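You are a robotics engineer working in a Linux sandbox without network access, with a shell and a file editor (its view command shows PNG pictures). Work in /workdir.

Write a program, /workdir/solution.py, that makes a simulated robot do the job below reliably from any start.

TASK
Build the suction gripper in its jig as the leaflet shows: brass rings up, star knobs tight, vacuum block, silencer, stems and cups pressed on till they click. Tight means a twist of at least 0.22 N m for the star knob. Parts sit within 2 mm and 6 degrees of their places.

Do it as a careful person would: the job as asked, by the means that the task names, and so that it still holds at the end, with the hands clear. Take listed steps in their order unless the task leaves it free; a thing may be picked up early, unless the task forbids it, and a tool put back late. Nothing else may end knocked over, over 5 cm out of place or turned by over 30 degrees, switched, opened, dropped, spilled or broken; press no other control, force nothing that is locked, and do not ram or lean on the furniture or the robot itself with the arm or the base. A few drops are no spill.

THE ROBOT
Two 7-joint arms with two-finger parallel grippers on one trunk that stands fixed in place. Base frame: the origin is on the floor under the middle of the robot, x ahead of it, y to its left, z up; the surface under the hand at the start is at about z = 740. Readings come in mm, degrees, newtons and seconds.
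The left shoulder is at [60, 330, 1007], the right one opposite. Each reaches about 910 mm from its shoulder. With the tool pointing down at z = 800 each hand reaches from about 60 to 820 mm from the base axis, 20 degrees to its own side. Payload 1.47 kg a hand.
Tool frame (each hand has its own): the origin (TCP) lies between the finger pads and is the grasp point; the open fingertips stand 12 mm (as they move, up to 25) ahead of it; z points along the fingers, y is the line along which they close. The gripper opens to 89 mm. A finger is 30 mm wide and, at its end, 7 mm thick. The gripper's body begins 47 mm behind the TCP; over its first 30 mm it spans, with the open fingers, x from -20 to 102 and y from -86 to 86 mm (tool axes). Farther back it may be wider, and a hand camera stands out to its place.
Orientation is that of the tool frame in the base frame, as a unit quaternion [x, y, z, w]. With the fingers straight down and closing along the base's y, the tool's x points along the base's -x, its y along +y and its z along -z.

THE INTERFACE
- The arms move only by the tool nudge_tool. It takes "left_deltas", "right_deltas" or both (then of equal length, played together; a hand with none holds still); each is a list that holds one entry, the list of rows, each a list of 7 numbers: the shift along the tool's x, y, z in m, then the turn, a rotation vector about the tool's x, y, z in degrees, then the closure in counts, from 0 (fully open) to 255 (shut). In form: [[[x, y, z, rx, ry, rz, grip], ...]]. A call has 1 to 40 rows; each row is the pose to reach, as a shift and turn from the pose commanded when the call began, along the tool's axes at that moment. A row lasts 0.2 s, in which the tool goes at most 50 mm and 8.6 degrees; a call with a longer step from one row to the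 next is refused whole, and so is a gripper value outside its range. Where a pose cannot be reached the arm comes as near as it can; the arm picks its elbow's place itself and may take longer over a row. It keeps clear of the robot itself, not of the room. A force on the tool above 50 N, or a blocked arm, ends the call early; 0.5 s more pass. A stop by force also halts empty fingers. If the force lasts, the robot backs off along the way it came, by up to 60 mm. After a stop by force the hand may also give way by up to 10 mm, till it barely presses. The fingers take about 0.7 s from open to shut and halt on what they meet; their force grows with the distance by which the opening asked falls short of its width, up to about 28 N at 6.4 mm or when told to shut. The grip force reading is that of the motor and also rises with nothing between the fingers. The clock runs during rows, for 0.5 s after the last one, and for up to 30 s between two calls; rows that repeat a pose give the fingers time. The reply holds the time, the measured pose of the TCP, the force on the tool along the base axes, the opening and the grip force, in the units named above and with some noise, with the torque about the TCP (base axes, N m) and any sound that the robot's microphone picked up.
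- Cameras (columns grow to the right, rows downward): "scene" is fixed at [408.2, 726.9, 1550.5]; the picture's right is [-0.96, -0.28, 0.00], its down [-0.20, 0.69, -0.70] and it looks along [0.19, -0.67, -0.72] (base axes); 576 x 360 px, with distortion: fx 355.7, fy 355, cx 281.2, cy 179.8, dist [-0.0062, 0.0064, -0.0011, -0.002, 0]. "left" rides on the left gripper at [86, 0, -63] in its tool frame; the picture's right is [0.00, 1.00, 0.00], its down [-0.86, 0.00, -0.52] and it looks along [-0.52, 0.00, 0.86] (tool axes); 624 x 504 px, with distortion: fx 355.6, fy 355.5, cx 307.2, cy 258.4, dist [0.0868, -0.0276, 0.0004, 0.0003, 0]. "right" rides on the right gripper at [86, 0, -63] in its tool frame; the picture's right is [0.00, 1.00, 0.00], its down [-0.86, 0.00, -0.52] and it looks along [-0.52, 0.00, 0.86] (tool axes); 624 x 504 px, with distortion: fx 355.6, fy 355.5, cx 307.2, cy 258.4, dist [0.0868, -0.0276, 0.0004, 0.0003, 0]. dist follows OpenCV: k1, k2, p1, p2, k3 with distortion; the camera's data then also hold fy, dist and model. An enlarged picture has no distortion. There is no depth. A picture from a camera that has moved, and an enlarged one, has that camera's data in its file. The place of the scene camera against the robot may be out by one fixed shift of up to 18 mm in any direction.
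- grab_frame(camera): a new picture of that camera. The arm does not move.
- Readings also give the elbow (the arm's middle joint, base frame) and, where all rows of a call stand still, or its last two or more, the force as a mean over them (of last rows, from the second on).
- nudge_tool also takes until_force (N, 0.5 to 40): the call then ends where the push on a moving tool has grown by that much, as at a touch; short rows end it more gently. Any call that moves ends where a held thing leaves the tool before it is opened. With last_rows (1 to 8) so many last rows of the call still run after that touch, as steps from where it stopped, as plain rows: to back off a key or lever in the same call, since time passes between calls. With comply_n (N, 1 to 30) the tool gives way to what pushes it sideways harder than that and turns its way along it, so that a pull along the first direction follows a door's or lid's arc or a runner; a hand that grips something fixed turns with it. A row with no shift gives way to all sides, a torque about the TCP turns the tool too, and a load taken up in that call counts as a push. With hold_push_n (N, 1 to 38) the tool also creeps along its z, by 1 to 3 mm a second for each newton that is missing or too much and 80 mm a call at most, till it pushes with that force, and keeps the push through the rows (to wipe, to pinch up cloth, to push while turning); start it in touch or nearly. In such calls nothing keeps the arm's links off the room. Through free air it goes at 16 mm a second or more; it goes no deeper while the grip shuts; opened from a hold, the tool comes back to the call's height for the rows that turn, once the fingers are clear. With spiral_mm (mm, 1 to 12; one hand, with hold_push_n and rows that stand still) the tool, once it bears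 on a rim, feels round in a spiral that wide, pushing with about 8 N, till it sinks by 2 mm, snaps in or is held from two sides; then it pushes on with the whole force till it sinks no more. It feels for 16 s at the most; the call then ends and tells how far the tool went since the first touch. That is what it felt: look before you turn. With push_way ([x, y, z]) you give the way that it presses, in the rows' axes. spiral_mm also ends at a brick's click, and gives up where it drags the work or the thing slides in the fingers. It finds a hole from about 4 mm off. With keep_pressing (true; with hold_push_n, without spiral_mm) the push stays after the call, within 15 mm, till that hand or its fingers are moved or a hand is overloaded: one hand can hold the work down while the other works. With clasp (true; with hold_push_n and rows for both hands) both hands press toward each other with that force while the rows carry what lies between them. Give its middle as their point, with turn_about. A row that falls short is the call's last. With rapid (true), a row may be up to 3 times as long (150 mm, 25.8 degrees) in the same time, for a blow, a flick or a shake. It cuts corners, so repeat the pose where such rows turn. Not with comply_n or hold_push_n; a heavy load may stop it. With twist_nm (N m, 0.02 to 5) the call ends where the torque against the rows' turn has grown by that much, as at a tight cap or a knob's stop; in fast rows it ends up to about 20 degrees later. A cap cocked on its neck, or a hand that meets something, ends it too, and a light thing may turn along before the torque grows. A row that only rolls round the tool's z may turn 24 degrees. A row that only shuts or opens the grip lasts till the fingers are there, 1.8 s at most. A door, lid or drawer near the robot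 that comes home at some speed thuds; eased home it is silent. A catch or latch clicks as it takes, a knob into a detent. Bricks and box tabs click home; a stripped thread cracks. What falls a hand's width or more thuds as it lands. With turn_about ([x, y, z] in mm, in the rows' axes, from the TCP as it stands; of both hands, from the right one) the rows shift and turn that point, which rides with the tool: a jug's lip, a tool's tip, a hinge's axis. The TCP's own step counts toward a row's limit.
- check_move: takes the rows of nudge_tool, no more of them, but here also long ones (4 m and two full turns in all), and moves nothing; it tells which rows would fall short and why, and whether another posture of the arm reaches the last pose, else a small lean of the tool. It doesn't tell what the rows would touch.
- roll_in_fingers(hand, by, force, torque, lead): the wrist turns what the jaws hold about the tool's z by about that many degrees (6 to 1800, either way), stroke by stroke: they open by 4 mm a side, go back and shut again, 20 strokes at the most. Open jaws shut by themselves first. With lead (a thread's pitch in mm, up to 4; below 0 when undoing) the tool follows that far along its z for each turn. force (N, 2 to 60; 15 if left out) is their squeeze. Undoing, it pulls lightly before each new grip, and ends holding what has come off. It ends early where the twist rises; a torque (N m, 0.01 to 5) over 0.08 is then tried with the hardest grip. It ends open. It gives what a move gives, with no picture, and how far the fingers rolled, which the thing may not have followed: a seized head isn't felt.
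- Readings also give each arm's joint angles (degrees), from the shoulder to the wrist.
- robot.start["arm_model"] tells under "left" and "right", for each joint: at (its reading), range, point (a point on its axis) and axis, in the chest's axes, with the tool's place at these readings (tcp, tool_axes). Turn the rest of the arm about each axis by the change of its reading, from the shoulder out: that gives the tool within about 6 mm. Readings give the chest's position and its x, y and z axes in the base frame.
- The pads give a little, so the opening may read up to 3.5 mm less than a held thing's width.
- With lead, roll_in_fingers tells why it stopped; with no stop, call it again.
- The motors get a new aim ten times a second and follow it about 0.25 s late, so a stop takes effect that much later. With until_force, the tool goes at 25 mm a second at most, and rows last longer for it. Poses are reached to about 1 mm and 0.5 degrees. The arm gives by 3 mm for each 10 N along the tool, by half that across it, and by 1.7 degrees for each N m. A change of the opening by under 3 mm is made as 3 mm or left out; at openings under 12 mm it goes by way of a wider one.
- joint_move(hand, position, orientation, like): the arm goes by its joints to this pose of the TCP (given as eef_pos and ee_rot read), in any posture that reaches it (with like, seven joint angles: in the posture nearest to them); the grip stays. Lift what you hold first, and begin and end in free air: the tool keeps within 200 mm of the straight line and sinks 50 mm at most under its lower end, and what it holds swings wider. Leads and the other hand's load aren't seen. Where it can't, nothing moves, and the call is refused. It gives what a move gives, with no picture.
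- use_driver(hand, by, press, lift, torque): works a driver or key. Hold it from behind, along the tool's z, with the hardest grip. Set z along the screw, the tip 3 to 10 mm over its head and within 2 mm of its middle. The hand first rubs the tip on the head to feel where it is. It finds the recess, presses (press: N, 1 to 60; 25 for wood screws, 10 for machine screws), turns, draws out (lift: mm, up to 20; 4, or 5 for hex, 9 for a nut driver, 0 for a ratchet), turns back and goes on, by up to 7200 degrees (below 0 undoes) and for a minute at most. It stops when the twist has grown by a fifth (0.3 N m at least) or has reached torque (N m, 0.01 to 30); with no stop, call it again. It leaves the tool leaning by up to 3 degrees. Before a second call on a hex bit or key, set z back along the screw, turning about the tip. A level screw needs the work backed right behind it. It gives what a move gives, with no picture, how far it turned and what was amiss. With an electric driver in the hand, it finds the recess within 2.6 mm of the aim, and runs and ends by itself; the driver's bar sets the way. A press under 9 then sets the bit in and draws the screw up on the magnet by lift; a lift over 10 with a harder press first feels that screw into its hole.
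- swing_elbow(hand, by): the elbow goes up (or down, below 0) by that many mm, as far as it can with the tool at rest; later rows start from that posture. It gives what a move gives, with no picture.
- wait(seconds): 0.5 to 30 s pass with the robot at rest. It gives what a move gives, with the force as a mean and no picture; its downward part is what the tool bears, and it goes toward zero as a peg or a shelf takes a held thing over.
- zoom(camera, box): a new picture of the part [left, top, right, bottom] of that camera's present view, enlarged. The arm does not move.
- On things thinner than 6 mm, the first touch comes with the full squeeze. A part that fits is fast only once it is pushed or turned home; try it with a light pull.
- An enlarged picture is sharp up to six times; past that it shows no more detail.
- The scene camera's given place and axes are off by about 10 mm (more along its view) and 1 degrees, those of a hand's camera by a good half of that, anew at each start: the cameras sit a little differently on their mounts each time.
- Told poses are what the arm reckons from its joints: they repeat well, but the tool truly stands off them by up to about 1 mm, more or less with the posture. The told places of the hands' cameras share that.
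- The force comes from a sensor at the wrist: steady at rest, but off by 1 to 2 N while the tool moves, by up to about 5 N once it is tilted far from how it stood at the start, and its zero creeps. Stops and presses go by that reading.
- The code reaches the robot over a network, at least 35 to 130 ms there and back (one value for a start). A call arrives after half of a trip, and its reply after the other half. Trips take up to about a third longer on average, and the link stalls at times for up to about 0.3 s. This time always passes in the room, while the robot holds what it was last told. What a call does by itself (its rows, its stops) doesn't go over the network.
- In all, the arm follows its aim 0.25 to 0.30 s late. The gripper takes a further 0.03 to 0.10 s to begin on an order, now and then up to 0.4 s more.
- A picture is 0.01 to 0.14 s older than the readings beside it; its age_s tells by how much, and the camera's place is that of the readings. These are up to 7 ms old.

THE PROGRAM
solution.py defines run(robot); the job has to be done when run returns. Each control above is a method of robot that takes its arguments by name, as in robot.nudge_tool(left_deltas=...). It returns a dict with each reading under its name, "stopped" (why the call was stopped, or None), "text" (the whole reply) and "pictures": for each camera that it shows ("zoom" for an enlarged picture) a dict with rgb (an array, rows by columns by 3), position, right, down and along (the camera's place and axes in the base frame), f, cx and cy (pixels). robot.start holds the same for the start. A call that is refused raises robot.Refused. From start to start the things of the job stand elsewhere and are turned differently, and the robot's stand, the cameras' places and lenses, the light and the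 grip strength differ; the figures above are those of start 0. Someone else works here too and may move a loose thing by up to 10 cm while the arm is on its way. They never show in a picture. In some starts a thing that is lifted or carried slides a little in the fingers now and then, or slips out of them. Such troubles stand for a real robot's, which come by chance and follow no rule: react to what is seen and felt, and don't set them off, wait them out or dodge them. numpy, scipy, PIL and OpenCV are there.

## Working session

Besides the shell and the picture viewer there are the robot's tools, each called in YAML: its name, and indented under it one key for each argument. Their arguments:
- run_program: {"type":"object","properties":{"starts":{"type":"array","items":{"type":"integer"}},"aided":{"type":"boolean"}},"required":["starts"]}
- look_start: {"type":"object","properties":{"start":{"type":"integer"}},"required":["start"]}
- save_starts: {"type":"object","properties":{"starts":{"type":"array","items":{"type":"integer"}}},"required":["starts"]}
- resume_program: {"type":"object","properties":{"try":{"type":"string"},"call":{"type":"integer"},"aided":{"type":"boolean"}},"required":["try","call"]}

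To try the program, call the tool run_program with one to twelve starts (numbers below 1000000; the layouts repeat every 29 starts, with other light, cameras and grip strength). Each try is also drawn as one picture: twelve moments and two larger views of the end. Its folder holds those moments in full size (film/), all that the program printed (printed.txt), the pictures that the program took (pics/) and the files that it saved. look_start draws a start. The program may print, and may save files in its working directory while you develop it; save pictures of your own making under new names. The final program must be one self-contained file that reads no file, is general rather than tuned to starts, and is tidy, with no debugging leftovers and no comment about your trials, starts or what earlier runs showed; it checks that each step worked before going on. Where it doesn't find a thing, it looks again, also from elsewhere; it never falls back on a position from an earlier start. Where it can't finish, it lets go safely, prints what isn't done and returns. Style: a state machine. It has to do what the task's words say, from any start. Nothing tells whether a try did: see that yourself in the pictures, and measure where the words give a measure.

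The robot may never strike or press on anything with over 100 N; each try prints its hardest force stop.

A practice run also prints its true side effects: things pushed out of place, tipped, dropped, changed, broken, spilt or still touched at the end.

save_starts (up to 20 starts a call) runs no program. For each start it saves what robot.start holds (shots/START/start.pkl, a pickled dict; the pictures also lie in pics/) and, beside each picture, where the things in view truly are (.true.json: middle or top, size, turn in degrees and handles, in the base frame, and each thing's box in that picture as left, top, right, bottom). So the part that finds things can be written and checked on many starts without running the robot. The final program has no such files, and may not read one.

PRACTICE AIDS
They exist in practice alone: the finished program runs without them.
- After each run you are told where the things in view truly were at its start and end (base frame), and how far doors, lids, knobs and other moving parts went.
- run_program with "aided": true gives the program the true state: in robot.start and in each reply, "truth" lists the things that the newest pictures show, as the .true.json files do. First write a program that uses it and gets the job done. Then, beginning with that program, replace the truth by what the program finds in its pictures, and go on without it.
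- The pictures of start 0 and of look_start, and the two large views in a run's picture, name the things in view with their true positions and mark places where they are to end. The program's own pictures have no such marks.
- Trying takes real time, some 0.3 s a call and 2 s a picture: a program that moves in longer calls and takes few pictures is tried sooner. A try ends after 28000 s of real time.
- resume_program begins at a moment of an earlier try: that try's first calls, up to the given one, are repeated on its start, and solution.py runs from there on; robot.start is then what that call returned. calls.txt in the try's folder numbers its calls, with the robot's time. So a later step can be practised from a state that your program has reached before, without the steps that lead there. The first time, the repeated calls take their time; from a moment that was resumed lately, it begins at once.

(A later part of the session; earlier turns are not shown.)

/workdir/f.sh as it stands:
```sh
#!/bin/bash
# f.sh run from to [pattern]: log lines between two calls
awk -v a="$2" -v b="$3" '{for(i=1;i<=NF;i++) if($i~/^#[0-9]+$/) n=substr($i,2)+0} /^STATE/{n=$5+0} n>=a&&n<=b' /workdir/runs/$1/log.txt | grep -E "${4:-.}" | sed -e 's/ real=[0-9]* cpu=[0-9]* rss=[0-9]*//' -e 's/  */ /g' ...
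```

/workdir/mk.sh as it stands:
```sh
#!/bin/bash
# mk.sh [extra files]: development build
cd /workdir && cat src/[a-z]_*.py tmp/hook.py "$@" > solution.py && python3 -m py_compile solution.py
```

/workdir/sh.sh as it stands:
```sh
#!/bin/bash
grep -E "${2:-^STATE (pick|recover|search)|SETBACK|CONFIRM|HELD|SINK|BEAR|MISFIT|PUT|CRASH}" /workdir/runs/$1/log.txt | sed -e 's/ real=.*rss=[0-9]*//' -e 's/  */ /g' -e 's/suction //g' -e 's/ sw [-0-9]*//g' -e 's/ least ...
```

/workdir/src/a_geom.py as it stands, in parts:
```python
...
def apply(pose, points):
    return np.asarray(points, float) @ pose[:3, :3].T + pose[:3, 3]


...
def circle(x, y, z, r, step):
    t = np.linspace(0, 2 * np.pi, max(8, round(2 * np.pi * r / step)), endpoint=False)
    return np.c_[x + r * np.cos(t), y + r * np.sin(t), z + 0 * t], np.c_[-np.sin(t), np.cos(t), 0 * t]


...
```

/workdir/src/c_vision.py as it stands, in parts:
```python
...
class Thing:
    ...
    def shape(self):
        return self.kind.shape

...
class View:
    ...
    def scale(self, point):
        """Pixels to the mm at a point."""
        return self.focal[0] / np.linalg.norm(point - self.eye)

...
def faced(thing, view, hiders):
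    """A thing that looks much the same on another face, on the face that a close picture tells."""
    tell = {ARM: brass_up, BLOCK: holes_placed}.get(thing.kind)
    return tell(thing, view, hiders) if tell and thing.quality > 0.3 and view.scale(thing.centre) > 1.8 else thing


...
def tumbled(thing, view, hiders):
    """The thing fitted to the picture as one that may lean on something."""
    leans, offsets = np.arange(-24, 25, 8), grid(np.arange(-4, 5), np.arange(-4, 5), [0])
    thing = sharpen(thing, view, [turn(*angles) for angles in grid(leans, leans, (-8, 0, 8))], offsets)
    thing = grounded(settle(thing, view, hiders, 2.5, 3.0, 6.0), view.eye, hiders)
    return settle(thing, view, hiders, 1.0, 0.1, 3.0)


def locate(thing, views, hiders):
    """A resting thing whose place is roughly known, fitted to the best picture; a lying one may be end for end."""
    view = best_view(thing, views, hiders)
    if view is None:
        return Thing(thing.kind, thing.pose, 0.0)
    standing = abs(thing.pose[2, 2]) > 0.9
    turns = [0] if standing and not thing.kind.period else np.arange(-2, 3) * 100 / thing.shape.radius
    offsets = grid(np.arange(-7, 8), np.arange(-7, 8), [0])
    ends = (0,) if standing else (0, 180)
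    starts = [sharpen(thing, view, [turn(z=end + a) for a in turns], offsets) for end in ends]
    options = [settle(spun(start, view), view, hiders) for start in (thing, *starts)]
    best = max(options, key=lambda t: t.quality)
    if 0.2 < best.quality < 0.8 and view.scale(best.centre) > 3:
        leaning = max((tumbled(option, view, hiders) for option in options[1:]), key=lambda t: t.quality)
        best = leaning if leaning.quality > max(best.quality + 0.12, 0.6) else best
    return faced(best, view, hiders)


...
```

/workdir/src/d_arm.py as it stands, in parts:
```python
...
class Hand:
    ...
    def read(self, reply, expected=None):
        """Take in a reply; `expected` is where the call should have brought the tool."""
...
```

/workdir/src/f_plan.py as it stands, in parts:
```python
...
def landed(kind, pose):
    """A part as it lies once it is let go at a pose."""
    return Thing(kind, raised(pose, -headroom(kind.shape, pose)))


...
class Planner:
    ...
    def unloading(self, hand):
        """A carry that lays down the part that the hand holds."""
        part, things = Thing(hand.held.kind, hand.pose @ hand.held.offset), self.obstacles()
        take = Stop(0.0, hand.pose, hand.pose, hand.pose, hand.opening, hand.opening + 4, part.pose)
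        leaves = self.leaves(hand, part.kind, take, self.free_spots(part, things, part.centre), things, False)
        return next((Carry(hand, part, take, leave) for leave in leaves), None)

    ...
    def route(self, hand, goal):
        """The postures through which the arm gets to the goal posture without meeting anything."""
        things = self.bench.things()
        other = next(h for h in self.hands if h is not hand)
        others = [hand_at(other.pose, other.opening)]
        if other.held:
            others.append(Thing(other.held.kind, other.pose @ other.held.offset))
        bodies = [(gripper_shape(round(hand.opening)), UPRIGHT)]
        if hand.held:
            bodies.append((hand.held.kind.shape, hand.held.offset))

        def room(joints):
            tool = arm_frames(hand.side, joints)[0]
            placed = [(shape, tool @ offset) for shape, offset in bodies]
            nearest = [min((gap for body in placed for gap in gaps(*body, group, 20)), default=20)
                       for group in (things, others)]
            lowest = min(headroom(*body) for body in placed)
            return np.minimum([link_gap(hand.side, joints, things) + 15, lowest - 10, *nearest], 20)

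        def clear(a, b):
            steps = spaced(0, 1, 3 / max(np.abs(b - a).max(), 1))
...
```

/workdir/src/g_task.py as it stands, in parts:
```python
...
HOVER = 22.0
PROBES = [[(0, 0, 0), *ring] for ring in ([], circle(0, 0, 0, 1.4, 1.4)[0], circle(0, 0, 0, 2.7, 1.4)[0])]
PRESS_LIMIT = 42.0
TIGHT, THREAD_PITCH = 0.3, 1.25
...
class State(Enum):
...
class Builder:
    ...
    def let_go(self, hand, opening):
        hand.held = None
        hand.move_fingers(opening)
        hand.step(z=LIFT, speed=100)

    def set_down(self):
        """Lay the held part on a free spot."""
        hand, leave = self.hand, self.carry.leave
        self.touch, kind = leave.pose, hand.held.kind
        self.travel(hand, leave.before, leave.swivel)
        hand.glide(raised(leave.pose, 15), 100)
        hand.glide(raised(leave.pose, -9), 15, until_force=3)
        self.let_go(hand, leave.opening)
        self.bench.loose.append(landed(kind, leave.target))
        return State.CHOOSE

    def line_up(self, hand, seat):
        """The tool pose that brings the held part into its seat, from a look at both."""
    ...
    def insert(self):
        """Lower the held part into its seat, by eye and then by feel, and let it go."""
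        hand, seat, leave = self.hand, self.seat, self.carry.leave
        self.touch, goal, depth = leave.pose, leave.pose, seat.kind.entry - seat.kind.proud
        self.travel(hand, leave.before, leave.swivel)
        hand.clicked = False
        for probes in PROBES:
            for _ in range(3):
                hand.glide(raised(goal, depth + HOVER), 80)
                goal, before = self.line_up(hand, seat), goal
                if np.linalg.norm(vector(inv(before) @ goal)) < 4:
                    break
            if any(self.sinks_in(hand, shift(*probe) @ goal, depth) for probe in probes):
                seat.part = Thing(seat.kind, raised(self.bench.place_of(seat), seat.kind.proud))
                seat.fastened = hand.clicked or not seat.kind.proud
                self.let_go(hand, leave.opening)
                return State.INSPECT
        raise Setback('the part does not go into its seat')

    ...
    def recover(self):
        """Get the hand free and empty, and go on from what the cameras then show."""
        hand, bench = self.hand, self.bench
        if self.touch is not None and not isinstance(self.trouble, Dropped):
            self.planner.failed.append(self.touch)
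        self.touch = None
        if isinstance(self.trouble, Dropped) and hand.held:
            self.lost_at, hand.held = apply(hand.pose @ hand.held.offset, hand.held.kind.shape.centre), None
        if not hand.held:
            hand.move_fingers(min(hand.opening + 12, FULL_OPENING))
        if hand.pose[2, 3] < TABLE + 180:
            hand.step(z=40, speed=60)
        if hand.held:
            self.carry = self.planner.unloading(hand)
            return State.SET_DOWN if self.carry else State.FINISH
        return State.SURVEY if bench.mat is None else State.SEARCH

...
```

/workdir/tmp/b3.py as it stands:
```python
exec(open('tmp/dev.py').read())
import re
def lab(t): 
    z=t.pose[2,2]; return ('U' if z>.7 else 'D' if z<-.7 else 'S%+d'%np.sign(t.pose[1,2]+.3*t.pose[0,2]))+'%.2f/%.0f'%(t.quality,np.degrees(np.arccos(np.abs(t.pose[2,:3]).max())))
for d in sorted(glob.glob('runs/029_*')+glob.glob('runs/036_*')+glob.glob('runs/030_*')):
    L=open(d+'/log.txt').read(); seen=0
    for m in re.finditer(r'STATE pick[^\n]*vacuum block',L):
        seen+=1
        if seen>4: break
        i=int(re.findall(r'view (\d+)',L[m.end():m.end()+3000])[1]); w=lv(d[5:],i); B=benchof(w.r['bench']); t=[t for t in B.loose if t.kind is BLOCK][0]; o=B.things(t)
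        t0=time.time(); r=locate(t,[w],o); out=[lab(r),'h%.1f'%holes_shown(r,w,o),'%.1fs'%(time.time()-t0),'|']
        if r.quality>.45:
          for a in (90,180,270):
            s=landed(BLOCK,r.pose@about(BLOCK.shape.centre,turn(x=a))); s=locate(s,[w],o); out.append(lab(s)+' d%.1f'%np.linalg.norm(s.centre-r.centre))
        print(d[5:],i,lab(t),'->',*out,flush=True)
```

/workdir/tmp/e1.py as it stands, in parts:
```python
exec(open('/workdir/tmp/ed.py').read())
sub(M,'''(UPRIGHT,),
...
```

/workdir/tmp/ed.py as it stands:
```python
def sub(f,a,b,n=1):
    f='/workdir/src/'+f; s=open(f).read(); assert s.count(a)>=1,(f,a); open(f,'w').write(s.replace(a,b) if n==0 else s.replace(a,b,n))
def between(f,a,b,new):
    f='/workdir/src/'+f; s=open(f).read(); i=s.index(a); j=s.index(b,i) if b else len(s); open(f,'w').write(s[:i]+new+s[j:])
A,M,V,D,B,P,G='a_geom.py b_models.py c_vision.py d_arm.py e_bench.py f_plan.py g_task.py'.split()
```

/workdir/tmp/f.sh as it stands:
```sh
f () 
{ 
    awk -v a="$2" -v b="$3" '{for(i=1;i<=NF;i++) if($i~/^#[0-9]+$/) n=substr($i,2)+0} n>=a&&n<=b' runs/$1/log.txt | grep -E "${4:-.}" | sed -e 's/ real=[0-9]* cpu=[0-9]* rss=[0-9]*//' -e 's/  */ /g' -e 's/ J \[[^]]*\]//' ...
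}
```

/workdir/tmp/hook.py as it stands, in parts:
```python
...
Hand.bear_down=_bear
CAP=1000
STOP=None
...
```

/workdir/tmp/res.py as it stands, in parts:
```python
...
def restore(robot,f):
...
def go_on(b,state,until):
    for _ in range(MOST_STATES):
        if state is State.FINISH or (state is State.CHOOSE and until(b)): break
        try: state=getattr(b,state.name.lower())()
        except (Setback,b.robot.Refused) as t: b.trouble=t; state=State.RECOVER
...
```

```bash
cd /workdir && python3 - <<'P'
exec(open('tmp/ed.py').read())
sub(V,'''    best = max(options, key=lambda t: t.quality)
    if 0.2 < best.quality < 0.8 and view.scale(best.centre) > 3:
        leaning = max((tumbled(option, view, hiders) for option in options[1:]), key=lambda t: t.quality)
        best = leaning if leaning.quality > max(best.quality + 0.12, 0.6) else best
    return faced(best, view, hiders)
''','''    best = faced(max(options, key=lambda t: t.quality), view, hiders)
    if 0.2 < best.quality < 0.8 and view.scale(best.centre) > 3:
        leaning = max((tumbled(option, view, hiders) for option in options[1:]), key=lambda t: t.quality)
        leaning = faced(leaning, view, hiders)
        best = leaning if leaning.quality > max(best.quality + 0.12, 0.6) else best
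    return best
''')
sub(G,"PROBES = [[(0, 0, 0), *ring] for ring in ([], circle(0, 0, 0, 1.4, 1.4)[0], circle(0, 0, 0, 2.7, 1.4)[0])]\n",
"""PROBE_RINGS = [[], *(sorted(circle(0, 0, 0, radius, 1.4)[0].tolist()) for radius in (1.4, 2.7))]
""")
sub(G,"        for probes in PROBES:\n","        for ring in PROBE_RINGS:\n")
sub(G,"for probe in probes):","for probe in [(0, 0, 0), *ring]):")
sub(G,'''        """Lay the held part on a free spot."""''','''        """Lay the held part on a free spot; one that is given up for lost is then searched for afresh."""''')
sub(G,'''        self.let_go(hand, leave.opening)
        self.bench.loose.append(landed(kind, leave.target))
''','''        self.let_go(hand, leave.opening)
        if self.lost_at is not None:
            return State.SEARCH
        self.bench.loose.append(landed(kind, leave.target))
''')
sub(G,'''        if hand.held:
            self.carry = self.planner.unloading(hand)
            return State.SET_DOWN if self.carry else State.FINISH
        return State.SURVEY if bench.mat is None else State.SEARCH
''','''        if not hand.held:
            return State.SURVEY if bench.mat is None else State.SEARCH
        self.carry = self.planner.unloading(hand)
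        if self.carry is None:
            return State.FINISH
        self.lost_at = apply(self.carry.leave.target, hand.held.kind.shape.centre)
        return State.SET_DOWN
''')
P
python3 tmp/b3.py | cut -c1-110 | awk 'NR%2==0 || /start28|start32/'; sed -i 's/^CAP=1000/CAP=1300/' tmp/hook.py
cat > tmp/x1.py <<'P'
def run(robot):
    b=restore(robot,'/workdir/runs/036_start32/s0185_search.pkl'); b.lost_at=np.array([612.,-546,752])
    go_on(b,State.SEARCH,lambda b:all(s.done for s in b.bench.seats[:7]))
P
./mk.sh tmp/res.py tmp/x1.py; grep -c REFUSED runs/036_start32/log.txt; sed -n '183,187p' runs/036_start32/calls.txt | cut -c1-120
```

```text
029_start24 65 U0.94/0 -> U0.98/0 h0.6 0.3s | U0.98/1 d0.2 U0.98/1 d0.2 U0.98/1 d0.2
029_start26 63 U0.92/0 -> U1.00/0 h1.0 0.2s | U1.00/1 d0.3 U1.00/1 d0.4 U1.00/1 d0.3
029_start28 68 U0.97/0 -> U0.99/0 h1.0 0.3s | U1.00/1 d0.4 U1.00/1 d0.4 U1.00/1 d0.4
030_start24 4 D0.99/0 -> D0.99/0 h0.7 0.3s | D0.99/0 d0.2 D0.99/0 d0.2 D0.99/0 d0.2
036_start29 65 U0.97/0 -> U1.00/0 h0.8 0.2s | U1.00/1 d0.3 U1.00/1 d0.3 U1.00/1 d0.3
036_start31 65 U0.99/0 -> U0.96/0 h1.0 0.3s | U0.96/1 d0.3 U0.96/1 d0.3 U0.96/1 d0.3
036_start32 63 U0.71/0 -> U1.00/0 h1.0 0.2s | U1.00/1 d0.4 U1.00/1 d0.3 U1.00/0 d0.1
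036_start32 68 S-10.82/12 -> U0.99/1 h0.9 0.3s | U0.98/1 d0.0 U0.98/0 d0.1 U0.98/1 d0.1
036_start32 70 S-10.81/2 -> U0.99/0 h0.5 0.3s | U0.99/0 d0.0 U0.99/0 d0.0 U0.99/0 d0.0
036_start32 78 S+10.00/0 -> U1.00/0 h0.8 0.4s | U1.00/0 d0.0 U1.00/0 d0.0 U1.00/0 d0.0
036_start34 68 U0.77/0 -> U1.00/0 h1.0 0.2s | U0.99/1 d0.1 U0.99/1 d0.1 U0.99/1 d0.1
0
183 595.9 s nudge_tool
184 597.0 s nudge_tool
185 598.6 s nudge_tool
186 603.7 s joint_move
187 603.7 s grab_frame
```

resume_program:
  try: "036_start32"
  call: 185

```text
start 32: the program ran to its end; ended at 758 s after 120 calls; force stops 0; side effects: none; picture: runs/037_start32/film.png
truly, at the start (base frame, mm): main beam middle [438.0, -61.0, 769.0], turned -106.0 degrees; cross arm middle [530.0, -34.0, 746.0], turned 171.0 degrees; cross arm middle [724.0, 300.0, 746.0], turned -145.0 degrees; cup stem middle [584.0, -354.0, 749.0], turned -98.0 degrees; suction cup middle [497.0, -431.0, 751.0], turned 79.0 degrees; cup stem middle [765.0, -100.0, 749.0], turned -18.0 degrees; suction cup middle [536.0, -257.0, 751.0], turned -121.0 degrees; star knob middle [764.0, 23.0, 751.0], turned -32.0 degrees; cup stem middle [462.0, -255.0, 749.0], turned -143.0 degrees; suction cup middle [436.0, -329.0, 751.0], turned -72.0 degrees; cup stem middle [506.0, -333.0, 749.0], turned -117.0 degrees; suction cup middle [751.0, -194.0, 751.0], turned 146.0 degrees; star knob middle [520.0, 337.0, 751.0], turned -105.0 degrees; vacuum block middle [611.0, -544.0, 752.0], turned 92.0 degrees; silencer middle [705.0, -384.0, 748.0], turned 34.0 degrees
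truly, at the end (base frame, mm): main beam middle [620.0, -100.0, 783.0], turned -90.0 degrees; cross arm middle [620.0, -185.0, 796.0], turned 90.0 degrees; cross arm middle [620.0, -15.0, 796.0], turned -90.0 degrees; cup stem middle [584.0, -354.0, 749.0], turned -98.0 degrees; suction cup middle [497.0, -431.0, 751.0], turned 79.0 degrees; cup stem middle [765.0, -100.0, 749.0], turned -18.0 degrees; suction cup middle [536.0, -257.0, 751.0], turned -121.0 degrees; star knob middle [620.0, -185.0, 813.0], turned -110.0 degrees; cup stem middle [462.0, -255.0, 749.0], turned -143.0 degrees; suction cup middle [436.0, -329.0, 751.0], turned -72.0 degrees; cup stem middle [506.0, -333.0, 749.0], turned -117.0 degrees; suction cup middle [751.0, -194.0, 751.0], turned 146.0 degrees; star knob middle [620.0, -15.0, 813.0], turned -156.0 degrees; vacuum block middle [620.0, -100.0, 802.0], turned 90.0 degrees; silencer middle [620.0, -100.0, 823.0], turned -175.0 degrees; gripper leaflet middle [915.0, -219.0, 873.0], turned -86.0 degrees
```

```bash
cd /workdir && ./sh.sh 037_start32; echo; for s in 31 34; do W=170 ./sh.sh 036_start$s 'SETBACK|STATE search|CONFIRM .*(GONE|moved [0-9]{2})|FOUND \{.+\} ' | cut -c1-120; done
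```

```text
STATE search t=598.6 call 0 
 CONFIRM cup q 0.67 moved 0.4 
STATE pick t=603.6 call 4 vacuum block r at [ 544. -584. 752.] q 0.78 tilt 0 w 26/38 cost 0.0 -> seat [ 621. -100. 791.] tilt 1 op 38 cost 0.1
 CONFIRM vacuum block q 0.94 moved 1.4 
 HELD vacuum block shift [ 0.3 0.4 -0.6] turn [ 0.3 0.9 -0. ] q 1.00 
 SINK vacuum block True h 0.2 [ 0.5 -0.3]
 MISFIT vacuum block [0.2 1. 0. 0. ]
 BEAR limit 42.0 peak 19 calls 10 clicked True
 MISFIT vacuum block [ 0.5 -0. 0. 0.1]
STATE pick t=654.8 call 42 silencer r at [ 705. -385. 748.] q 0.82 tilt 0 w 16/28 cost 2.1 -> SPOT [463. -88. 748.] tilt 0 op 28 cost 1.2
 CONFIRM silencer q 0.90 moved 1.2 
STATE pick t=681.7 call 57 silencer r at [482. -88. 748.] q 0.00 tilt 0 w 16/28 cost 0.3 -> seat [ 621. -101. 806.] tilt 90 op 28 cost 0.2
 CONFIRM silencer q 0.88 moved 2.9 
 HELD silencer shift [ 0.5 0.4 -0.8] turn [ 0. 0.2 -0.1] q 0.89 
 SINK silencer False [ 0.9 -0.4]
 HELD silencer shift [ 0.3 0. -0.2] turn [-0. 0.2 0. ] q 0.94 
 SINK silencer False [ 0.2 -0.6]
 SINK silencer False [-0.4 -0.1]
 BEAR limit 8 peak 10 calls 6 clicked False
 SINK silencer True h 3.1 [-0.4 0.7]
 MISFIT silencer [0.2 1.5 0. 0. ]
 BEAR limit 42.0 peak 25 calls 13 clicked True
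 MISFIT silencer [0.2 0. 0. 0. ]

STATE search t=49.9 call 42 
SETBACK Setback('the fingers did not close on the part as they should')
STATE search t=823.0 call 327 
STATE search t=50.1 call 42 
SETBACK Setback('the fingers did not close on the part as they should')
STATE search t=127.7 call 72 
```

```bash
cd /workdir && ./mk.sh && cp -r src old/src_038
```

```text
(no output)
```

run_program:
  starts: [36,37,38,39,40,42,43]

```text
start 36: the program ran to its end; ended at 1218 s after 638 calls; force stops 0; side effects: none; picture: runs/038_start36/film.png
truly, at the start (base frame, mm): main beam middle [477.0, 467.0, 769.0], turned 39.0 degrees; cross arm middle [407.0, 80.0, 746.0], turned 163.0 degrees; cross arm middle [762.0, 310.0, 746.0], turned -5.0 degrees; cup stem middle [422.0, -165.0, 749.0], turned -163.0 degrees; suction cup middle [494.0, -181.0, 751.0], turned -88.0 degrees; cup stem middle [564.0, -426.0, 749.0], turned -59.0 degrees; suction cup middle [702.0, -235.0, 751.0], turned -88.0 degrees; star knob middle [680.0, 136.0, 751.0], turned 158.0 degrees; cup stem middle [654.0, -49.0, 749.0], turned -29.0 degrees; suction cup middle [729.0, -90.0, 751.0], turned -14.0 degrees; cup stem middle [364.0, -242.0, 749.0], turned 180.0 degrees; suction cup middle [370.0, -135.0, 751.0], turned 21.0 degrees; star knob middle [506.0, 191.0, 751.0], turned 26.0 degrees; vacuum block middle [434.0, -61.0, 752.0], turned 64.0 degrees; silencer middle [559.0, -297.0, 748.0], turned -46.0 degrees
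truly, at the end (base frame, mm): main beam middle [570.0, 0.0, 783.0], turned -90.0 degrees; cross arm middle [569.0, -85.0, 796.0], turned -90.0 degrees; cross arm middle [570.0, 85.0, 796.0], turned 90.0 degrees; cup stem middle [640.0, 85.0, 815.0], turned -87.0 degrees; suction cup middle [640.0, 85.0, 842.0], turned -88.0 degrees; cup stem middle [499.0, -85.0, 815.0], turned 131.0 degrees; suction cup middle [500.0, 86.0, 842.0], turned -88.0 degrees; star knob middle [570.0, -85.0, 813.0], turned 132.0 degrees; cup stem middle [500.0, 86.0, 815.0], turned 138.0 degrees; suction cup middle [639.0, -85.0, 842.0], turned -14.0 degrees; cup stem middle [639.0, -85.0, 815.0], turned -116.0 degrees; suction cup middle [499.0, -85.0, 842.0], turned 20.0 degrees; star knob middle [571.0, 85.0, 813.0], turned 10.0 degrees; vacuum block middle [570.0, 0.0, 802.0], turned 90.0 degrees; silencer middle [570.0, 0.0, 823.0], turned 165.0 degrees
The suction gripper is built.

start 37: the program ran to its end; ended at 1317 s after 679 calls; force stops 0; side effects: none; picture: runs/038_start37/film.png
truly, at the start (base frame, mm): main beam middle [391.0, 352.0, 769.0], turned -81.0 degrees; cross arm middle [397.0, -41.0, 746.0], turned 123.0 degrees; cross arm middle [719.0, 45.0, 746.0], turned 11.0 degrees; cup stem middle [736.0, -109.0, 749.0], turned -102.0 degrees; suction cup middle [708.0, -239.0, 751.0], turned -42.0 degrees; cup stem middle [495.0, -251.0, 749.0], turned 164.0 degrees; suction cup middle [373.0, -165.0, 751.0], turned -35.0 degrees; star knob middle [439.0, 112.0, 751.0], turned 36.0 degrees; cup stem middle [476.0, -363.0, 749.0], turned -84.0 degrees; suction cup middle [469.0, -464.0, 751.0], turned 144.0 degrees; cup stem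 middle [541.0, -257.0, 749.0], turned 167.0 degrees; suction cup middle [474.0, -191.0, 751.0], turned 65.0 degrees; star knob middle [739.0, 424.0, 751.0], turned 53.0 degrees; vacuum block middle [567.0, -453.0, 752.0], turned -121.0 degrees; silencer middle [652.0, -178.0, 748.0], turned -115.0 degrees
truly, at the end (base frame, mm): main beam middle [570.0, -50.0, 783.0], turned -90.0 degrees; cross arm middle [571.0, -135.0, 796.0], turned 90.0 degrees; cross arm middle [570.0, 35.0, 796.0], turned -91.0 degrees; cup stem middle [500.0, 36.0, 815.0], turned 120.0 degrees; suction cup middle [641.0, -135.0, 842.0], turned -42.0 degrees; cup stem middle [641.0, -135.0, 815.0], turned -116.0 degrees; suction cup middle [501.0, -135.0, 842.0], turned -35.0 degrees; star knob middle [571.0, -135.0, 813.0], turned 12.0 degrees; cup stem middle [501.0, -135.0, 815.0], turned 131.0 degrees; suction cup middle [500.0, 36.0, 842.0], turned 144.0 degrees; cup stem middle [640.0, 35.0, 815.0], turned -65.0 degrees; suction cup middle [640.0, 35.0, 842.0], turned 78.0 degrees; star knob middle [570.0, 35.0, 813.0], turned 11.0 degrees; vacuum block middle [570.0, -50.0, 802.0], turned 90.0 degrees; silencer middle [570.0, -50.0, 823.0], turned -160.0 degrees
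The suction gripper is built.

start 38: the program ran to its end; ended at 1130 s after 554 calls; force stops 0; side effects: none; picture: runs/038_start38/film.png
truly, at the start (base frame, mm): main beam middle [367.0, 202.0, 769.0], turned -79.0 degrees; cross arm middle [662.0, 48.0, 746.0], turned 163.0 degrees; cross arm middle [473.0, 330.0, 746.0], turned -176.0 degrees; cup stem middle [329.0, -311.0, 749.0], turned 58.0 degrees; suction cup middle [336.0, -102.0, 751.0], turned -78.0 degrees; cup stem middle [592.0, 56.0, 749.0], turned -172.0 degrees; suction cup middle [410.0, -133.0, 751.0], turned 5.0 degrees; star knob middle [683.0, 331.0, 751.0], turned 17.0 degrees; cup stem middle [368.0, -380.0, 749.0], turned -141.0 degrees; suction cup middle [409.0, -66.0, 751.0], turned 55.0 degrees; cup stem middle [530.0, -394.0, 749.0], turned -89.0 degrees; suction cup middle [711.0, -323.0, 751.0], turned -106.0 degrees; star knob middle [598.0, 286.0, 751.0], turned -23.0 degrees; vacuum block middle [392.0, -214.0, 752.0], turned 87.0 degrees; silencer middle [539.0, -243.0, 748.0], turned 140.0 degrees
truly, at the end (base frame, mm): main beam middle [546.0, 62.0, 781.0], turned -45.0 degrees; cross arm middle [343.0, 163.0, 746.0], turned 30.0 degrees; cross arm middle [473.0, 330.0, 746.0], turned -176.0 degrees; cup stem middle [329.0, -311.0, 749.0], turned 58.0 degrees; suction cup middle [336.0, -102.0, 751.0], turned -78.0 degrees; cup stem middle [592.0, 56.0, 749.0], turned -172.0 degrees; suction cup middle [410.0, -133.0, 751.0], turned 5.0 degrees; star knob middle [683.0, 331.0, 751.0], turned 17.0 degrees; cup stem middle [368.0, -380.0, 749.0], turned -141.0 degrees; suction cup middle [409.0, -66.0, 751.0], turned 55.0 degrees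; cup stem middle [530.0, -394.0, 749.0], turned -89.0 degrees; suction cup middle [711.0, -323.0, 751.0], turned -106.0 degrees; star knob middle [598.0, 286.0, 751.0], turned -23.0 degrees; vacuum block middle [392.0, -214.0, 752.0], turned 87.0 degrees; silencer middle [539.0, -243.0, 748.0], turned 140.0 degrees
Not done: main beam, cross arm, cross arm, star knob, star knob, vacuum block, silencer, cup stem, cup stem, cup stem, cup stem, suction cup, suction cup, suction cup, suction cup

start 39: the program ran to its end; ended at 1222 s after 630 calls; force stops 0; side effects: none; picture: runs/038_start39/film.png
truly, at the start (base frame, mm): main beam middle [373.0, 218.0, 769.0], turned 75.0 degrees; cross arm middle [689.0, 58.0, 746.0], turned 163.0 degrees; cross arm middle [627.0, 227.0, 746.0], turned -86.0 degrees; cup stem middle [401.0, -113.0, 749.0], turned -152.0 degrees; suction cup middle [511.0, 121.0, 751.0], turned 162.0 degrees; cup stem middle [529.0, -483.0, 749.0], turned 73.0 degrees; suction cup middle [633.0, -222.0, 751.0], turned -130.0 degrees; star knob middle [662.0, 308.0, 751.0], turned 166.0 degrees; cup stem middle [418.0, -255.0, 749.0], turned 87.0 degrees; suction cup middle [517.0, -240.0, 751.0], turned -66.0 degrees; cup stem middle [418.0, -177.0, 749.0], turned -167.0 degrees; suction cup middle [490.0, -338.0, 751.0], turned -96.0 degrees; star knob middle [553.0, 370.0, 751.0], turned 104.0 degrees; vacuum block middle [368.0, -25.0, 752.0], turned -173.0 degrees; silencer middle [664.0, -409.0, 748.0], turned 15.0 degrees
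truly, at the end (base frame, mm): main beam middle [520.0, -50.0, 783.0], turned -90.0 degrees; cross arm middle [520.0, -135.0, 796.0], turned -90.0 degrees; cross arm middle [521.0, 35.0, 796.0], turned 90.0 degrees; cup stem middle [590.0, -135.0, 815.0], turned -90.0 degrees; suction cup middle [591.0, 35.0, 842.0], turned 162.0 degrees; cup stem middle [450.0, -134.0, 815.0], turned 119.0 degrees; suction cup middle [590.0, -135.0, 842.0], turned -131.0 degrees; star knob middle [520.0, -135.0, 813.0], turned 130.0 degrees; cup stem middle [591.0, 35.0, 815.0], turned 63.0 degrees; suction cup middle [450.0, -134.0, 842.0], turned -67.0 degrees; cup stem middle [451.0, 36.0, 815.0], turned -147.0 degrees; suction cup middle [451.0, 36.0, 842.0], turned -96.0 degrees; star knob middle [521.0, 35.0, 813.0], turned 77.0 degrees; vacuum block middle [520.0, -50.0, 802.0], turned -90.0 degrees; silencer middle [520.0, -50.0, 823.0], turned 165.0 degrees
The suction gripper is built.

start 40: the program ran to its end; ended at 1197 s after 619 calls; force stops 0; side effects: none; picture: runs/038_start40/film.png
truly, at the start (base frame, mm): main beam middle [475.0, 215.0, 769.0], turned 14.0 degrees; cross arm middle [650.0, 232.0, 746.0], turned 175.0 degrees; cross arm middle [495.0, 465.0, 746.0], turned 88.0 degrees; cup stem middle [429.0, -386.0, 749.0], turned -153.0 degrees; suction cup middle [523.0, -433.0, 751.0], turned 80.0 degrees; cup stem middle [638.0, -61.0, 749.0], turned -100.0 degrees; suction cup middle [532.0, -495.0, 751.0], turned -14.0 degrees; star knob middle [559.0, 342.0, 751.0], turned -75.0 degrees; cup stem middle [507.0, -203.0, 749.0], turned -134.0 degrees; suction cup middle [420.0, -245.0, 751.0], turned -135.0 degrees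; cup stem middle [443.0, -98.0, 749.0], turned 157.0 degrees; suction cup middle [487.0, -321.0, 751.0], turned 135.0 degrees; star knob middle [290.0, 70.0, 751.0], turned 51.0 degrees; vacuum block middle [388.0, 23.0, 752.0], turned 171.0 degrees; silencer middle [663.0, -390.0, 748.0], turned 42.0 degrees
truly, at the end (base frame, mm): main beam middle [520.0, -50.0, 783.0], turned 89.0 degrees; cross arm middle [521.0, 35.0, 796.0], turned -90.0 degrees; cross arm middle [519.0, -135.0, 796.0], turned -90.0 degrees; cup stem middle [451.0, 35.0, 815.0], turned 146.0 degrees; suction cup middle [449.0, -135.0, 842.0], turned 79.0 degrees; cup stem middle [449.0, -135.0, 815.0], turned 130.0 degrees; suction cup middle [451.0, 35.0, 842.0], turned -13.0 degrees; star knob middle [521.0, 35.0, 813.0], turned -106.0 degrees; cup stem middle [589.0, -135.0, 815.0], turned -89.0 degrees; suction cup middle [589.0, -135.0, 842.0], turned -136.0 degrees; cup stem middle [591.0, 34.0, 815.0], turned 86.0 degrees; suction cup middle [591.0, 34.0, 842.0], turned 135.0 degrees; star knob middle [519.0, -135.0, 813.0], turned 14.0 degrees; vacuum block middle [520.0, -50.0, 802.0], turned -90.0 degrees; silencer middle [520.0, -50.0, 823.0], turned 179.0 degrees
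The suction gripper is built.

start 42: the program ran to its end; ended at 1220 s after 649 calls; force stops 0; side effects: none; picture: runs/038_start42/film.png
truly, at the start (base frame, mm): main beam middle [427.0, 250.0, 769.0], turned -73.0 degrees; cross arm middle [656.0, 411.0, 746.0], turned -160.0 degrees; cross arm middle [675.0, 287.0, 746.0], turned -96.0 degrees; cup stem middle [699.0, 3.0, 749.0], turned -175.0 degrees; suction cup middle [461.0, 49.0, 751.0], turned 175.0 degrees; cup stem middle [587.0, -181.0, 749.0], turned 134.0 degrees; suction cup middle [526.0, -246.0, 751.0], turned -77.0 degrees; star knob middle [719.0, 143.0, 751.0], turned -78.0 degrees; cup stem middle [413.0, -148.0, 749.0], turned -133.0 degrees; suction cup middle [407.0, -13.0, 751.0], turned 137.0 degrees; cup stem middle [702.0, -127.0, 749.0], turned 111.0 degrees; suction cup middle [709.0, -405.0, 751.0], turned -37.0 degrees; star knob middle [573.0, 493.0, 751.0], turned 114.0 degrees; vacuum block middle [500.0, -352.0, 752.0], turned 100.0 degrees; silencer middle [369.0, -413.0, 748.0], turned 92.0 degrees
truly, at the end (base frame, mm): main beam middle [570.0, 0.0, 783.0], turned -91.0 degrees; cross arm middle [571.0, 85.0, 796.0], turned -90.0 degrees; cross arm middle [569.0, -85.0, 796.0], turned -90.0 degrees; cup stem middle [641.0, 85.0, 815.0], turned 72.0 degrees; suction cup middle [641.0, 85.0, 842.0], turned -178.0 degrees; cup stem middle [501.0, 86.0, 815.0], turned 91.0 degrees; suction cup middle [639.0, -85.0, 842.0], turned -79.0 degrees; star knob middle [569.0, -85.0, 813.0], turned -108.0 degrees; cup stem middle [639.0, -85.0, 815.0], turned -117.0 degrees; suction cup middle [499.0, -85.0, 842.0], turned 136.0 degrees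; cup stem middle [499.0, -85.0, 815.0], turned 179.0 degrees; suction cup middle [501.0, 86.0, 842.0], turned -40.0 degrees; star knob middle [571.0, 85.0, 813.0], turned 66.0 degrees; vacuum block middle [570.0, 0.0, 802.0], turned -91.0 degrees; silencer middle [570.0, 0.0, 823.0], turned 177.0 degrees
The suction gripper is built.

start 43: the program ran to its end; ended at 941 s after 431 calls; force stops 0; side effects: none; picture: runs/038_start43/film.png
truly, at the start (base frame, mm): main beam middle [364.0, 346.0, 769.0], turned -111.0 degrees; cross arm middle [334.0, 33.0, 746.0], turned -161.0 degrees; cross arm middle [669.0, 277.0, 746.0], turned 15.0 degrees; cup stem middle [354.0, -372.0, 749.0], turned -160.0 degrees; suction cup middle [420.0, 59.0, 751.0], turned -9.0 degrees; cup stem middle [691.0, -176.0, 749.0], turned -74.0 degrees; suction cup middle [700.0, -111.0, 751.0], turned 135.0 degrees; star knob middle [522.0, 277.0, 751.0], turned 169.0 degrees; cup stem middle [646.0, -42.0, 749.0], turned 150.0 degrees; suction cup middle [628.0, -176.0, 751.0], turned -73.0 degrees; cup stem middle [633.0, -405.0, 749.0], turned -50.0 degrees; suction cup middle [435.0, -347.0, 751.0], turned -175.0 degrees; star knob middle [679.0, 437.0, 751.0], turned 45.0 degrees; vacuum block middle [369.0, -124.0, 752.0], turned -113.0 degrees; silencer middle [645.0, -252.0, 748.0], turned -125.0 degrees
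truly, at the end (base frame, mm): main beam middle [520.0, 0.0, 783.0], turned -90.0 degrees; cross arm middle [521.0, -85.0, 796.0], turned -90.0 degrees; cross arm middle [520.0, 86.0, 796.0], turned -90.0 degrees; cup stem middle [591.0, -84.0, 815.0], turned -81.0 degrees; suction cup middle [420.0, 59.0, 751.0], turned -9.0 degrees; cup stem middle [451.0, -85.0, 815.0], turned 135.0 degrees; suction cup middle [700.0, -111.0, 751.0], turned 135.0 degrees; star knob middle [520.0, -85.0, 813.0], turned 132.0 degrees; cup stem middle [590.0, 86.0, 815.0], turned 63.0 degrees; suction cup middle [628.0, -176.0, 751.0], turned -73.0 degrees; cup stem middle [695.0, -473.0, 749.0], turned 30.0 degrees; suction cup middle [435.0, -347.0, 751.0], turned -175.0 degrees; star knob middle [520.0, 85.0, 813.0], turned 10.0 degrees; vacuum block middle [520.0, 0.0, 802.0], turned -90.0 degrees; silencer middle [520.0, 0.0, 823.0], turned 177.0 degrees
Not done: cup stem, suction cup, suction cup, suction cup, suction cup
```

```bash
cd /workdir && ./dg.sh 038 | cut -c1-330
```

```text
038_start36 finish t=1215.0 call 637 real=1684 cpu=133 rss=378 
   ev T:stem@62
   h -0.0 -1.1 -1.4 0.3 0.9 XXX-0.3 XX2.4 -0.8 0.0 -0.4 -1.2 -0.6 -0.3 -0.3 -0.3  | N 17 s10! 14 15 16 29 27 23 18 s4! 22 23
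038_start37 finish t=1313.2 call 678 real=1824 cpu=168 rss=390 
   ev {cup stem: 1} T:silencer@96
   h X-0.2 -0.5 0.0 0.5 -0.0 0.3 X0.7 -0.4 -2.0 -1.2 -0.1 0.2 -0.1 0.1 0.5  | N 28 25 23 13 24 25 30 30 29 27
038_start38 finish t=1125.2 call 553 real=1524 cpu=579 rss=373 
   ev [beam@50 DROP] S@53 {main beam: 1} S@118 {main beam: 1} S@192 {main beam: 1} S@255 S@271 {main beam: 1} S@335 T:arm@353 T:arm@368 T:arm@381 T:arm@393 T:arm@405 T:arm@417 T:arm@429 T:arm@441 T:arm@453 [arm@453 DROP] S@463 T:arm@467 S@480 {main beam: 1}
   h  | N 
038_start39 finish t=1218.6 call 629 real=1650 cpu=129 rss=387 
   ev [arm@82 the fingers met something on their way t] S@90 T:stem@405
   h -0.1 -1.1 -0.7 0.0 0.3 X0.3 -0.3 -1.3 -0.7 -0.7 X-0.3 0.4 0.0 -0.2 -0.2  | N 28 22 16 23 17 11 17 26 18 34
038_start40 finish t=1192.7 call 618 real=1649 cpu=135 rss=387 
   ev T:stem@62 [stem@62 EMPTY] S@72 T:stem@76
   h -0.8 -1.4 -0.6 -0.4 -0.0 0.2 1.0 -1.1 -1.0 -0.3 -0.6 -0.0 -0.2 -0.3 0.3  | N 22 27 12 12 25 14 20 28 29 23
038_start42 finish t=1217.1 call 648 real=1653 cpu=138 rss=386 
   ev T:stem@391 [stem@406 DROP] S@416 [stem@420 DROP] S@430
   h XXX1.4 0.1 -1.6 0.2 0.6 -0.1 -1.3 -0.9 1.0 -0.5 -0.8 0.0 1.2 -0.3 XX0.7  | N 23 14 17 22 20 14 23 17 22 19
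038_start43 finish t=917.1 call 430 real=1324 cpu=134 rss=382 
   ev [arm@84 DROP] S@94 [stem@278 DROP] S@283 S@411 S@415 S@418 S@421 S@424 S@427
   h 0.2 -0.1 -1.1 0.1 0.2 0.2 -0.4 -1.2 -0.7 -1.6  | N 23 17 14 12 20
```

```bash
cd /workdir && W=170 ./f.sh 038_start38 42 62 | cut -c1-170; W=140 ./sh.sh 038_start38 'STATE (pick|search)|SETBACK|CONFIRM.*beam' | tail -n +4 | head -30
```

```text
STATE search t=49.8 call 42 
 FOUND {} jig:0.92 beam:0.74 knob:0.88 knob:0.82 lock:0.98 cup:0.80 cup:0.75 cup:0.73 cup:0.68 arm:0.91 arm:0.83 stem:0.77 stem:0.76 stem:0.76 stem:0.72 ncer:0.80 rack:4.
STATE choose t=49.8 call 42 
STATE pick t=49.8 call 42 main beam l at [366. 201. 769.] q 0.74 tilt 0 w 25/37 sw 0 cost 0.0 least 1.0 -> seat [519. -0. 754.] tilt 0 op 37 sw 0 cost 0.1
 83.9 #43 l drive [366.2 201. 851.6] err [ 0.3 -0.2 -0.1] F [ 0.1 -0.1 0.3] op 88.8 
 85.3 #44 l move_fingers [366. 201.1 851.4] err [ 0. -0.1 -0.2] F [-0.1 -0.1 0.2] op 37.2 
 view 28 left 
 view 29 left zoom
 CONFIRM main beam q 0.92 moved 0.7 
 86.8 #47 l grasp [366.3 201.1 836.4] err [-0.2 0.3 -0.2] F [ 0. -0.1 0.2] op 37.2 
 89.8 #48 l grasp [366.8 201. 781.8] err [0.3 0.2 0.2] F [0.2 0. 0.2] op 37.2 
 91.1 #49 l move_fingers [366.9 201.1 782.5] err [0.3 0.3 0.8] F [-0.4 0.6 2.6] op 24.8 
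 92.7 #50 l pick [366.3 200.9 836.7] err [-0.4 0. -0.2] F [ 0.1 0.1 -2.8] op 24.8 
STATE insert t=92.7 call 50 
 94.7 #51 l drive [514. 10.4 864.1] err [-5.4 10.8 1.5] F [ 0.2 -0.2 0. ] op 0.0 stopped (left hand): the held thing left the tool
SETBACK Dropped('a part slipped out of the fingers')
STATE recover t=94.7 call 51 Dropped('a part slipped out of the fingers')
 95.9 #52 l move_fingers [513.6 10.6 864.1] err [-0.4 0.2 0. ] F [ 0.1 -0.3 0.1] op 12.0 
 97.5 #53 l recover [514. 11.2 904. ] err [ 0.1 0.7 -0.1] F [ 0. -0.1 0.1] op 12.0 
STATE search t=97.5 call 53 
 103.4 #54 l drive [ 542.6 39.1 1001.5] err [-0.3 -0.2 -0.1] F [-1.5 -0.5 0.1] op 12.0 
 view 30 left 
 view 31 left zoom
 CONFIRM suction cup q 0.76 moved 0.9 
 view 32 left zoom
 110.4 #58 l drive [622.6 154.9 933.2] err [-0. -0.6 0.3] F [-2.1 0.4 0.4] op 12.0 
 view 33 left 
 view 34 left zoom
 CONFIRM suction cup q 0.90 moved 1.7 | suction cup q 0.92 moved 2.8 | suction cup q 0.94 moved 2.1 | cross arm q 0.77 moved 0.9 | cup stem q 0.85 moved 1.2 
 view 35 left zoom
 119.7 #62 l drive [ 559.8 41.2 1001.4] err [-0.2 0.2 -0.2] F [-1.1 0.5 0.8] op 12.0 
 view 36 left 
 view 37 left zoom
 CONFIRM suction cup q 0.74 moved 1.1 | suction cup q 0.77 moved 1.2 | cross arm q 0.87 moved 0.7 | cup stem q 0.55 moved 0.4 
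 view 38 left zoom
SETBACK Dropped('a part slipped out of the fingers')
STATE search t=97.5 call 53 
STATE search t=223.4 call 118 
STATE search t=369.1 call 192 
STATE search t=472.5 call 255 
STATE search t=497.4 call 271 
STATE search t=651.4 call 335 
STATE pick t=680.2 call 353 cross arm l at [661. 48. 746.] q 0.73 tilt 0 w 25/37 cost 0.0 -> SPOT [342. 162. 740.] tilt 0 op 37 cost 3.1
STATE pick t=720.8 call 368 cross arm l at [342. 162. 746.] q 0.00 tilt 0 w 25/37 cost 0.3 -> SPOT [342. 162. 740.] tilt 0 op 37 cost 0.3
STATE pick t=746.8 call 381 cross arm l at [342. 162. 746.] q 0.00 tilt 0 w 25/37 cost 0.3 -> SPOT [342. 162. 740.] tilt 0 op 37 cost 0.3
STATE pick t=772.0 call 393 cross arm l at [342. 162. 746.] q 0.00 tilt 0 w 25/37 cost 0.3 -> SPOT [342. 162. 740.] tilt 0 op 37 cost 0.3
STATE pick t=796.9 call 405 cross arm l at [342. 162. 746.] q 0.00 tilt 0 w 25/37 cost 0.3 -> SPOT [342. 162. 740.] tilt 0 op 37 cost 0.3
STATE pick t=822.1 call 417 cross arm l at [342. 162. 746.] q 0.00 tilt 0 w 25/37 cost 0.3 -> SPOT [342. 162. 740.] tilt 0 op 37 cost 0.3
STATE pick t=847.3 call 429 cross arm l at [342. 162. 746.] q 0.00 tilt 0 w 25/37 cost 0.3 -> SPOT [342. 162. 740.] tilt 0 op 37 cost 0.3
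STATE pick t=873.4 call 441 cross arm l at [342. 162. 746.] q 0.00 tilt 0 w 25/37 cost 0.3 -> SPOT [342. 162. 740.] tilt 0 op 37 cost 0.3
STATE pick t=899.4 call 453 cross arm l at [342. 162. 746.] q 0.00 tilt 0 w 25/37 cost 0.3 -> SPOT [342. 162. 740.] tilt 0 op 37 cost 0.3
SETBACK Dropped('a part slipped out of the fingers')
STATE search t=921.0 call 463 
STATE pick t=924.3 call 467 cross arm l at [342. 159. 746.] q 0.97 tilt 0 w 25/37 cost 0.2 -> SPOT [342. 162. 740.] tilt 0 op 37 cost 0.3
STATE search t=965.3 call 480 
```

View /workdir/runs/038_start38/film.png

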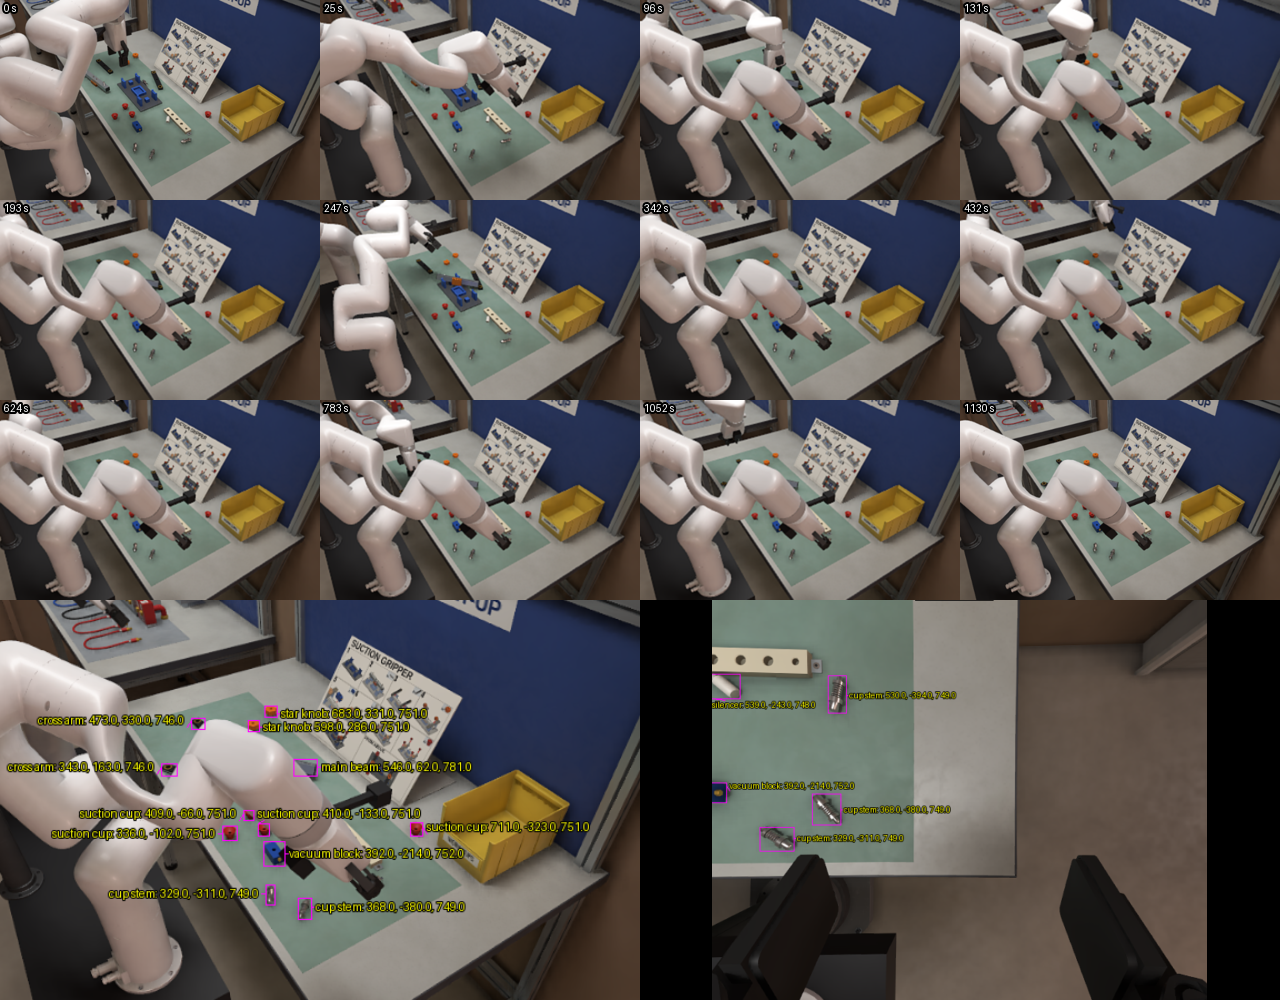

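```bash
cd /workdir && W=170 ./f.sh 038_start43 272 290 | cut -c1-170;  W=170 ./f.sh 038_start43 408 430 'STATE|CONFIRM'; cp runs/038_start43/film.png tmp/f43.png
```

```text
 704.4 #272 r move_fingers [ 637.6 -413.1 836.3] err [-0.2 -0.2 -0.1] F [ 0.1 -0.4 -0.1] op 27.9 
 view 83 right 
 view 84 right zoom
 CONFIRM cup stem q 0.85 moved 1.6 
 705.7 #275 r grasp [ 637.7 -411.2 821.4] err [-0.5 -0. 0. ] F [ 0.1 -0.2 0.1] op 27.9 
 709.0 #276 r grasp [ 638. -411. 766.5] err [-0.1 0.2 0.1] F [ 0. -0.6 0.3] op 27.9 
 710.4 #277 r move_fingers [ 638. -411. 766.5] err [-0.1 0.1 0.1] F [ 0. -0.6 0.3] op 18.1 
 712.0 #278 r pick [ 638.9 -411.5 821.6] err [ 0.8 -0.4 0.2] F [ 0. -0.8 -0.5] op 18.1 
STATE insert t=712.0 call 278 
 713.5 #279 r drive [ 637.5 -410.9 891.6] err [-0.5 -0.2 0.2] F [ 0.3 -0.3 -0.3] op 18.1 
 REFUSED joint_move it found no way there; nothing moved
 715.1 #281 r drive [ 611.1 -364.8 869.9] err [ 62.8 -167.2 6.5] F [-0.5 -0.5 -0.6] op 0.0 stopped (right hand): the held thing left the tool
SETBACK Dropped('a part slipped out of the fingers')
STATE recover t=715.1 call 281 Dropped('a part slipped out of the fingers')
 716.3 #282 r move_fingers [ 612.2 -365.2 870.7] err [ 1.1 -0.4 0.8] F [ 0.3 -0.5 0. ] op 12.0 
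 717.9 #283 r recover [ 611.5 -364.9 910.3] err [ 0.1 -0. 0.2] F [ 0. -0.7 -0.3] op 12.0 
STATE search t=717.9 call 283 
 721.5 #284 r drive [ 606.6 -398.5 1002. ] err [-0.1 0.5 0.4] F [-0.2 -0.3 -0.4] op 12.0 
 view 85 right 
 view 86 right zoom
 CONFIRM suction cup q 0.83 moved 0.0 
 view 87 right zoom
 FOUND {} ncer:0.86 lock:0.97 knob:0.91 knob:0.97 arm:0.93 arm:0.82 beam:0.92 jig:0.65 cup:0.83 cup:0.66 cup:0.72 cup:0.85 stem:0.82 stem:0.79 stem:0.77 stem:0.78 rack:4.
STATE choose t=721.5 call 287 
STATE pick t=721.5 call 287 cup stem r at [ 355. -373. 749.] q 0.79 tilt 0 w 16/28 sw -15 cost 3.4 least 1.0 -> seat [591. -86. 792.] tilt 92 op 28 sw 0 cost 0.0
 736.2 #288 r drive [ 341.3 -377.5 836.7] err [-0.2 0.2 0.3] F [ 0.1 -0.8 0.1] op 12.0 
 737.5 #289 r move_fingers [ 341.2 -377.8 836.4] err [-0.2 -0.2 -0.1] F [ 0. -0.8 0.1] op 27.9 
 view 88 right 
 view 89 right zoom
 CONFIRM suction cup q 0.82 moved 1.0 | cup stem q 0.81 moved 0.7 
STATE inspect t=911.6 call 408 
STATE choose t=912.7 call 411 
STATE search t=912.7 call 411 
 CONFIRM 
STATE choose t=917.1 call 415 
STATE search t=917.1 call 415 
 CONFIRM 
STATE choose t=917.1 call 418 
STATE search t=917.1 call 418 
 CONFIRM 
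STATE choose t=917.1 call 421 
STATE search t=917.1 call 421 
 CONFIRM 
STATE choose t=917.1 call 424 
STATE search t=917.1 call 424 
 CONFIRM 
STATE choose t=917.1 call 427 
STATE search t=917.1 call 427 
 CONFIRM 
STATE choose t=917.1 call 430 
STATE finish t=917.1 call 430 
```

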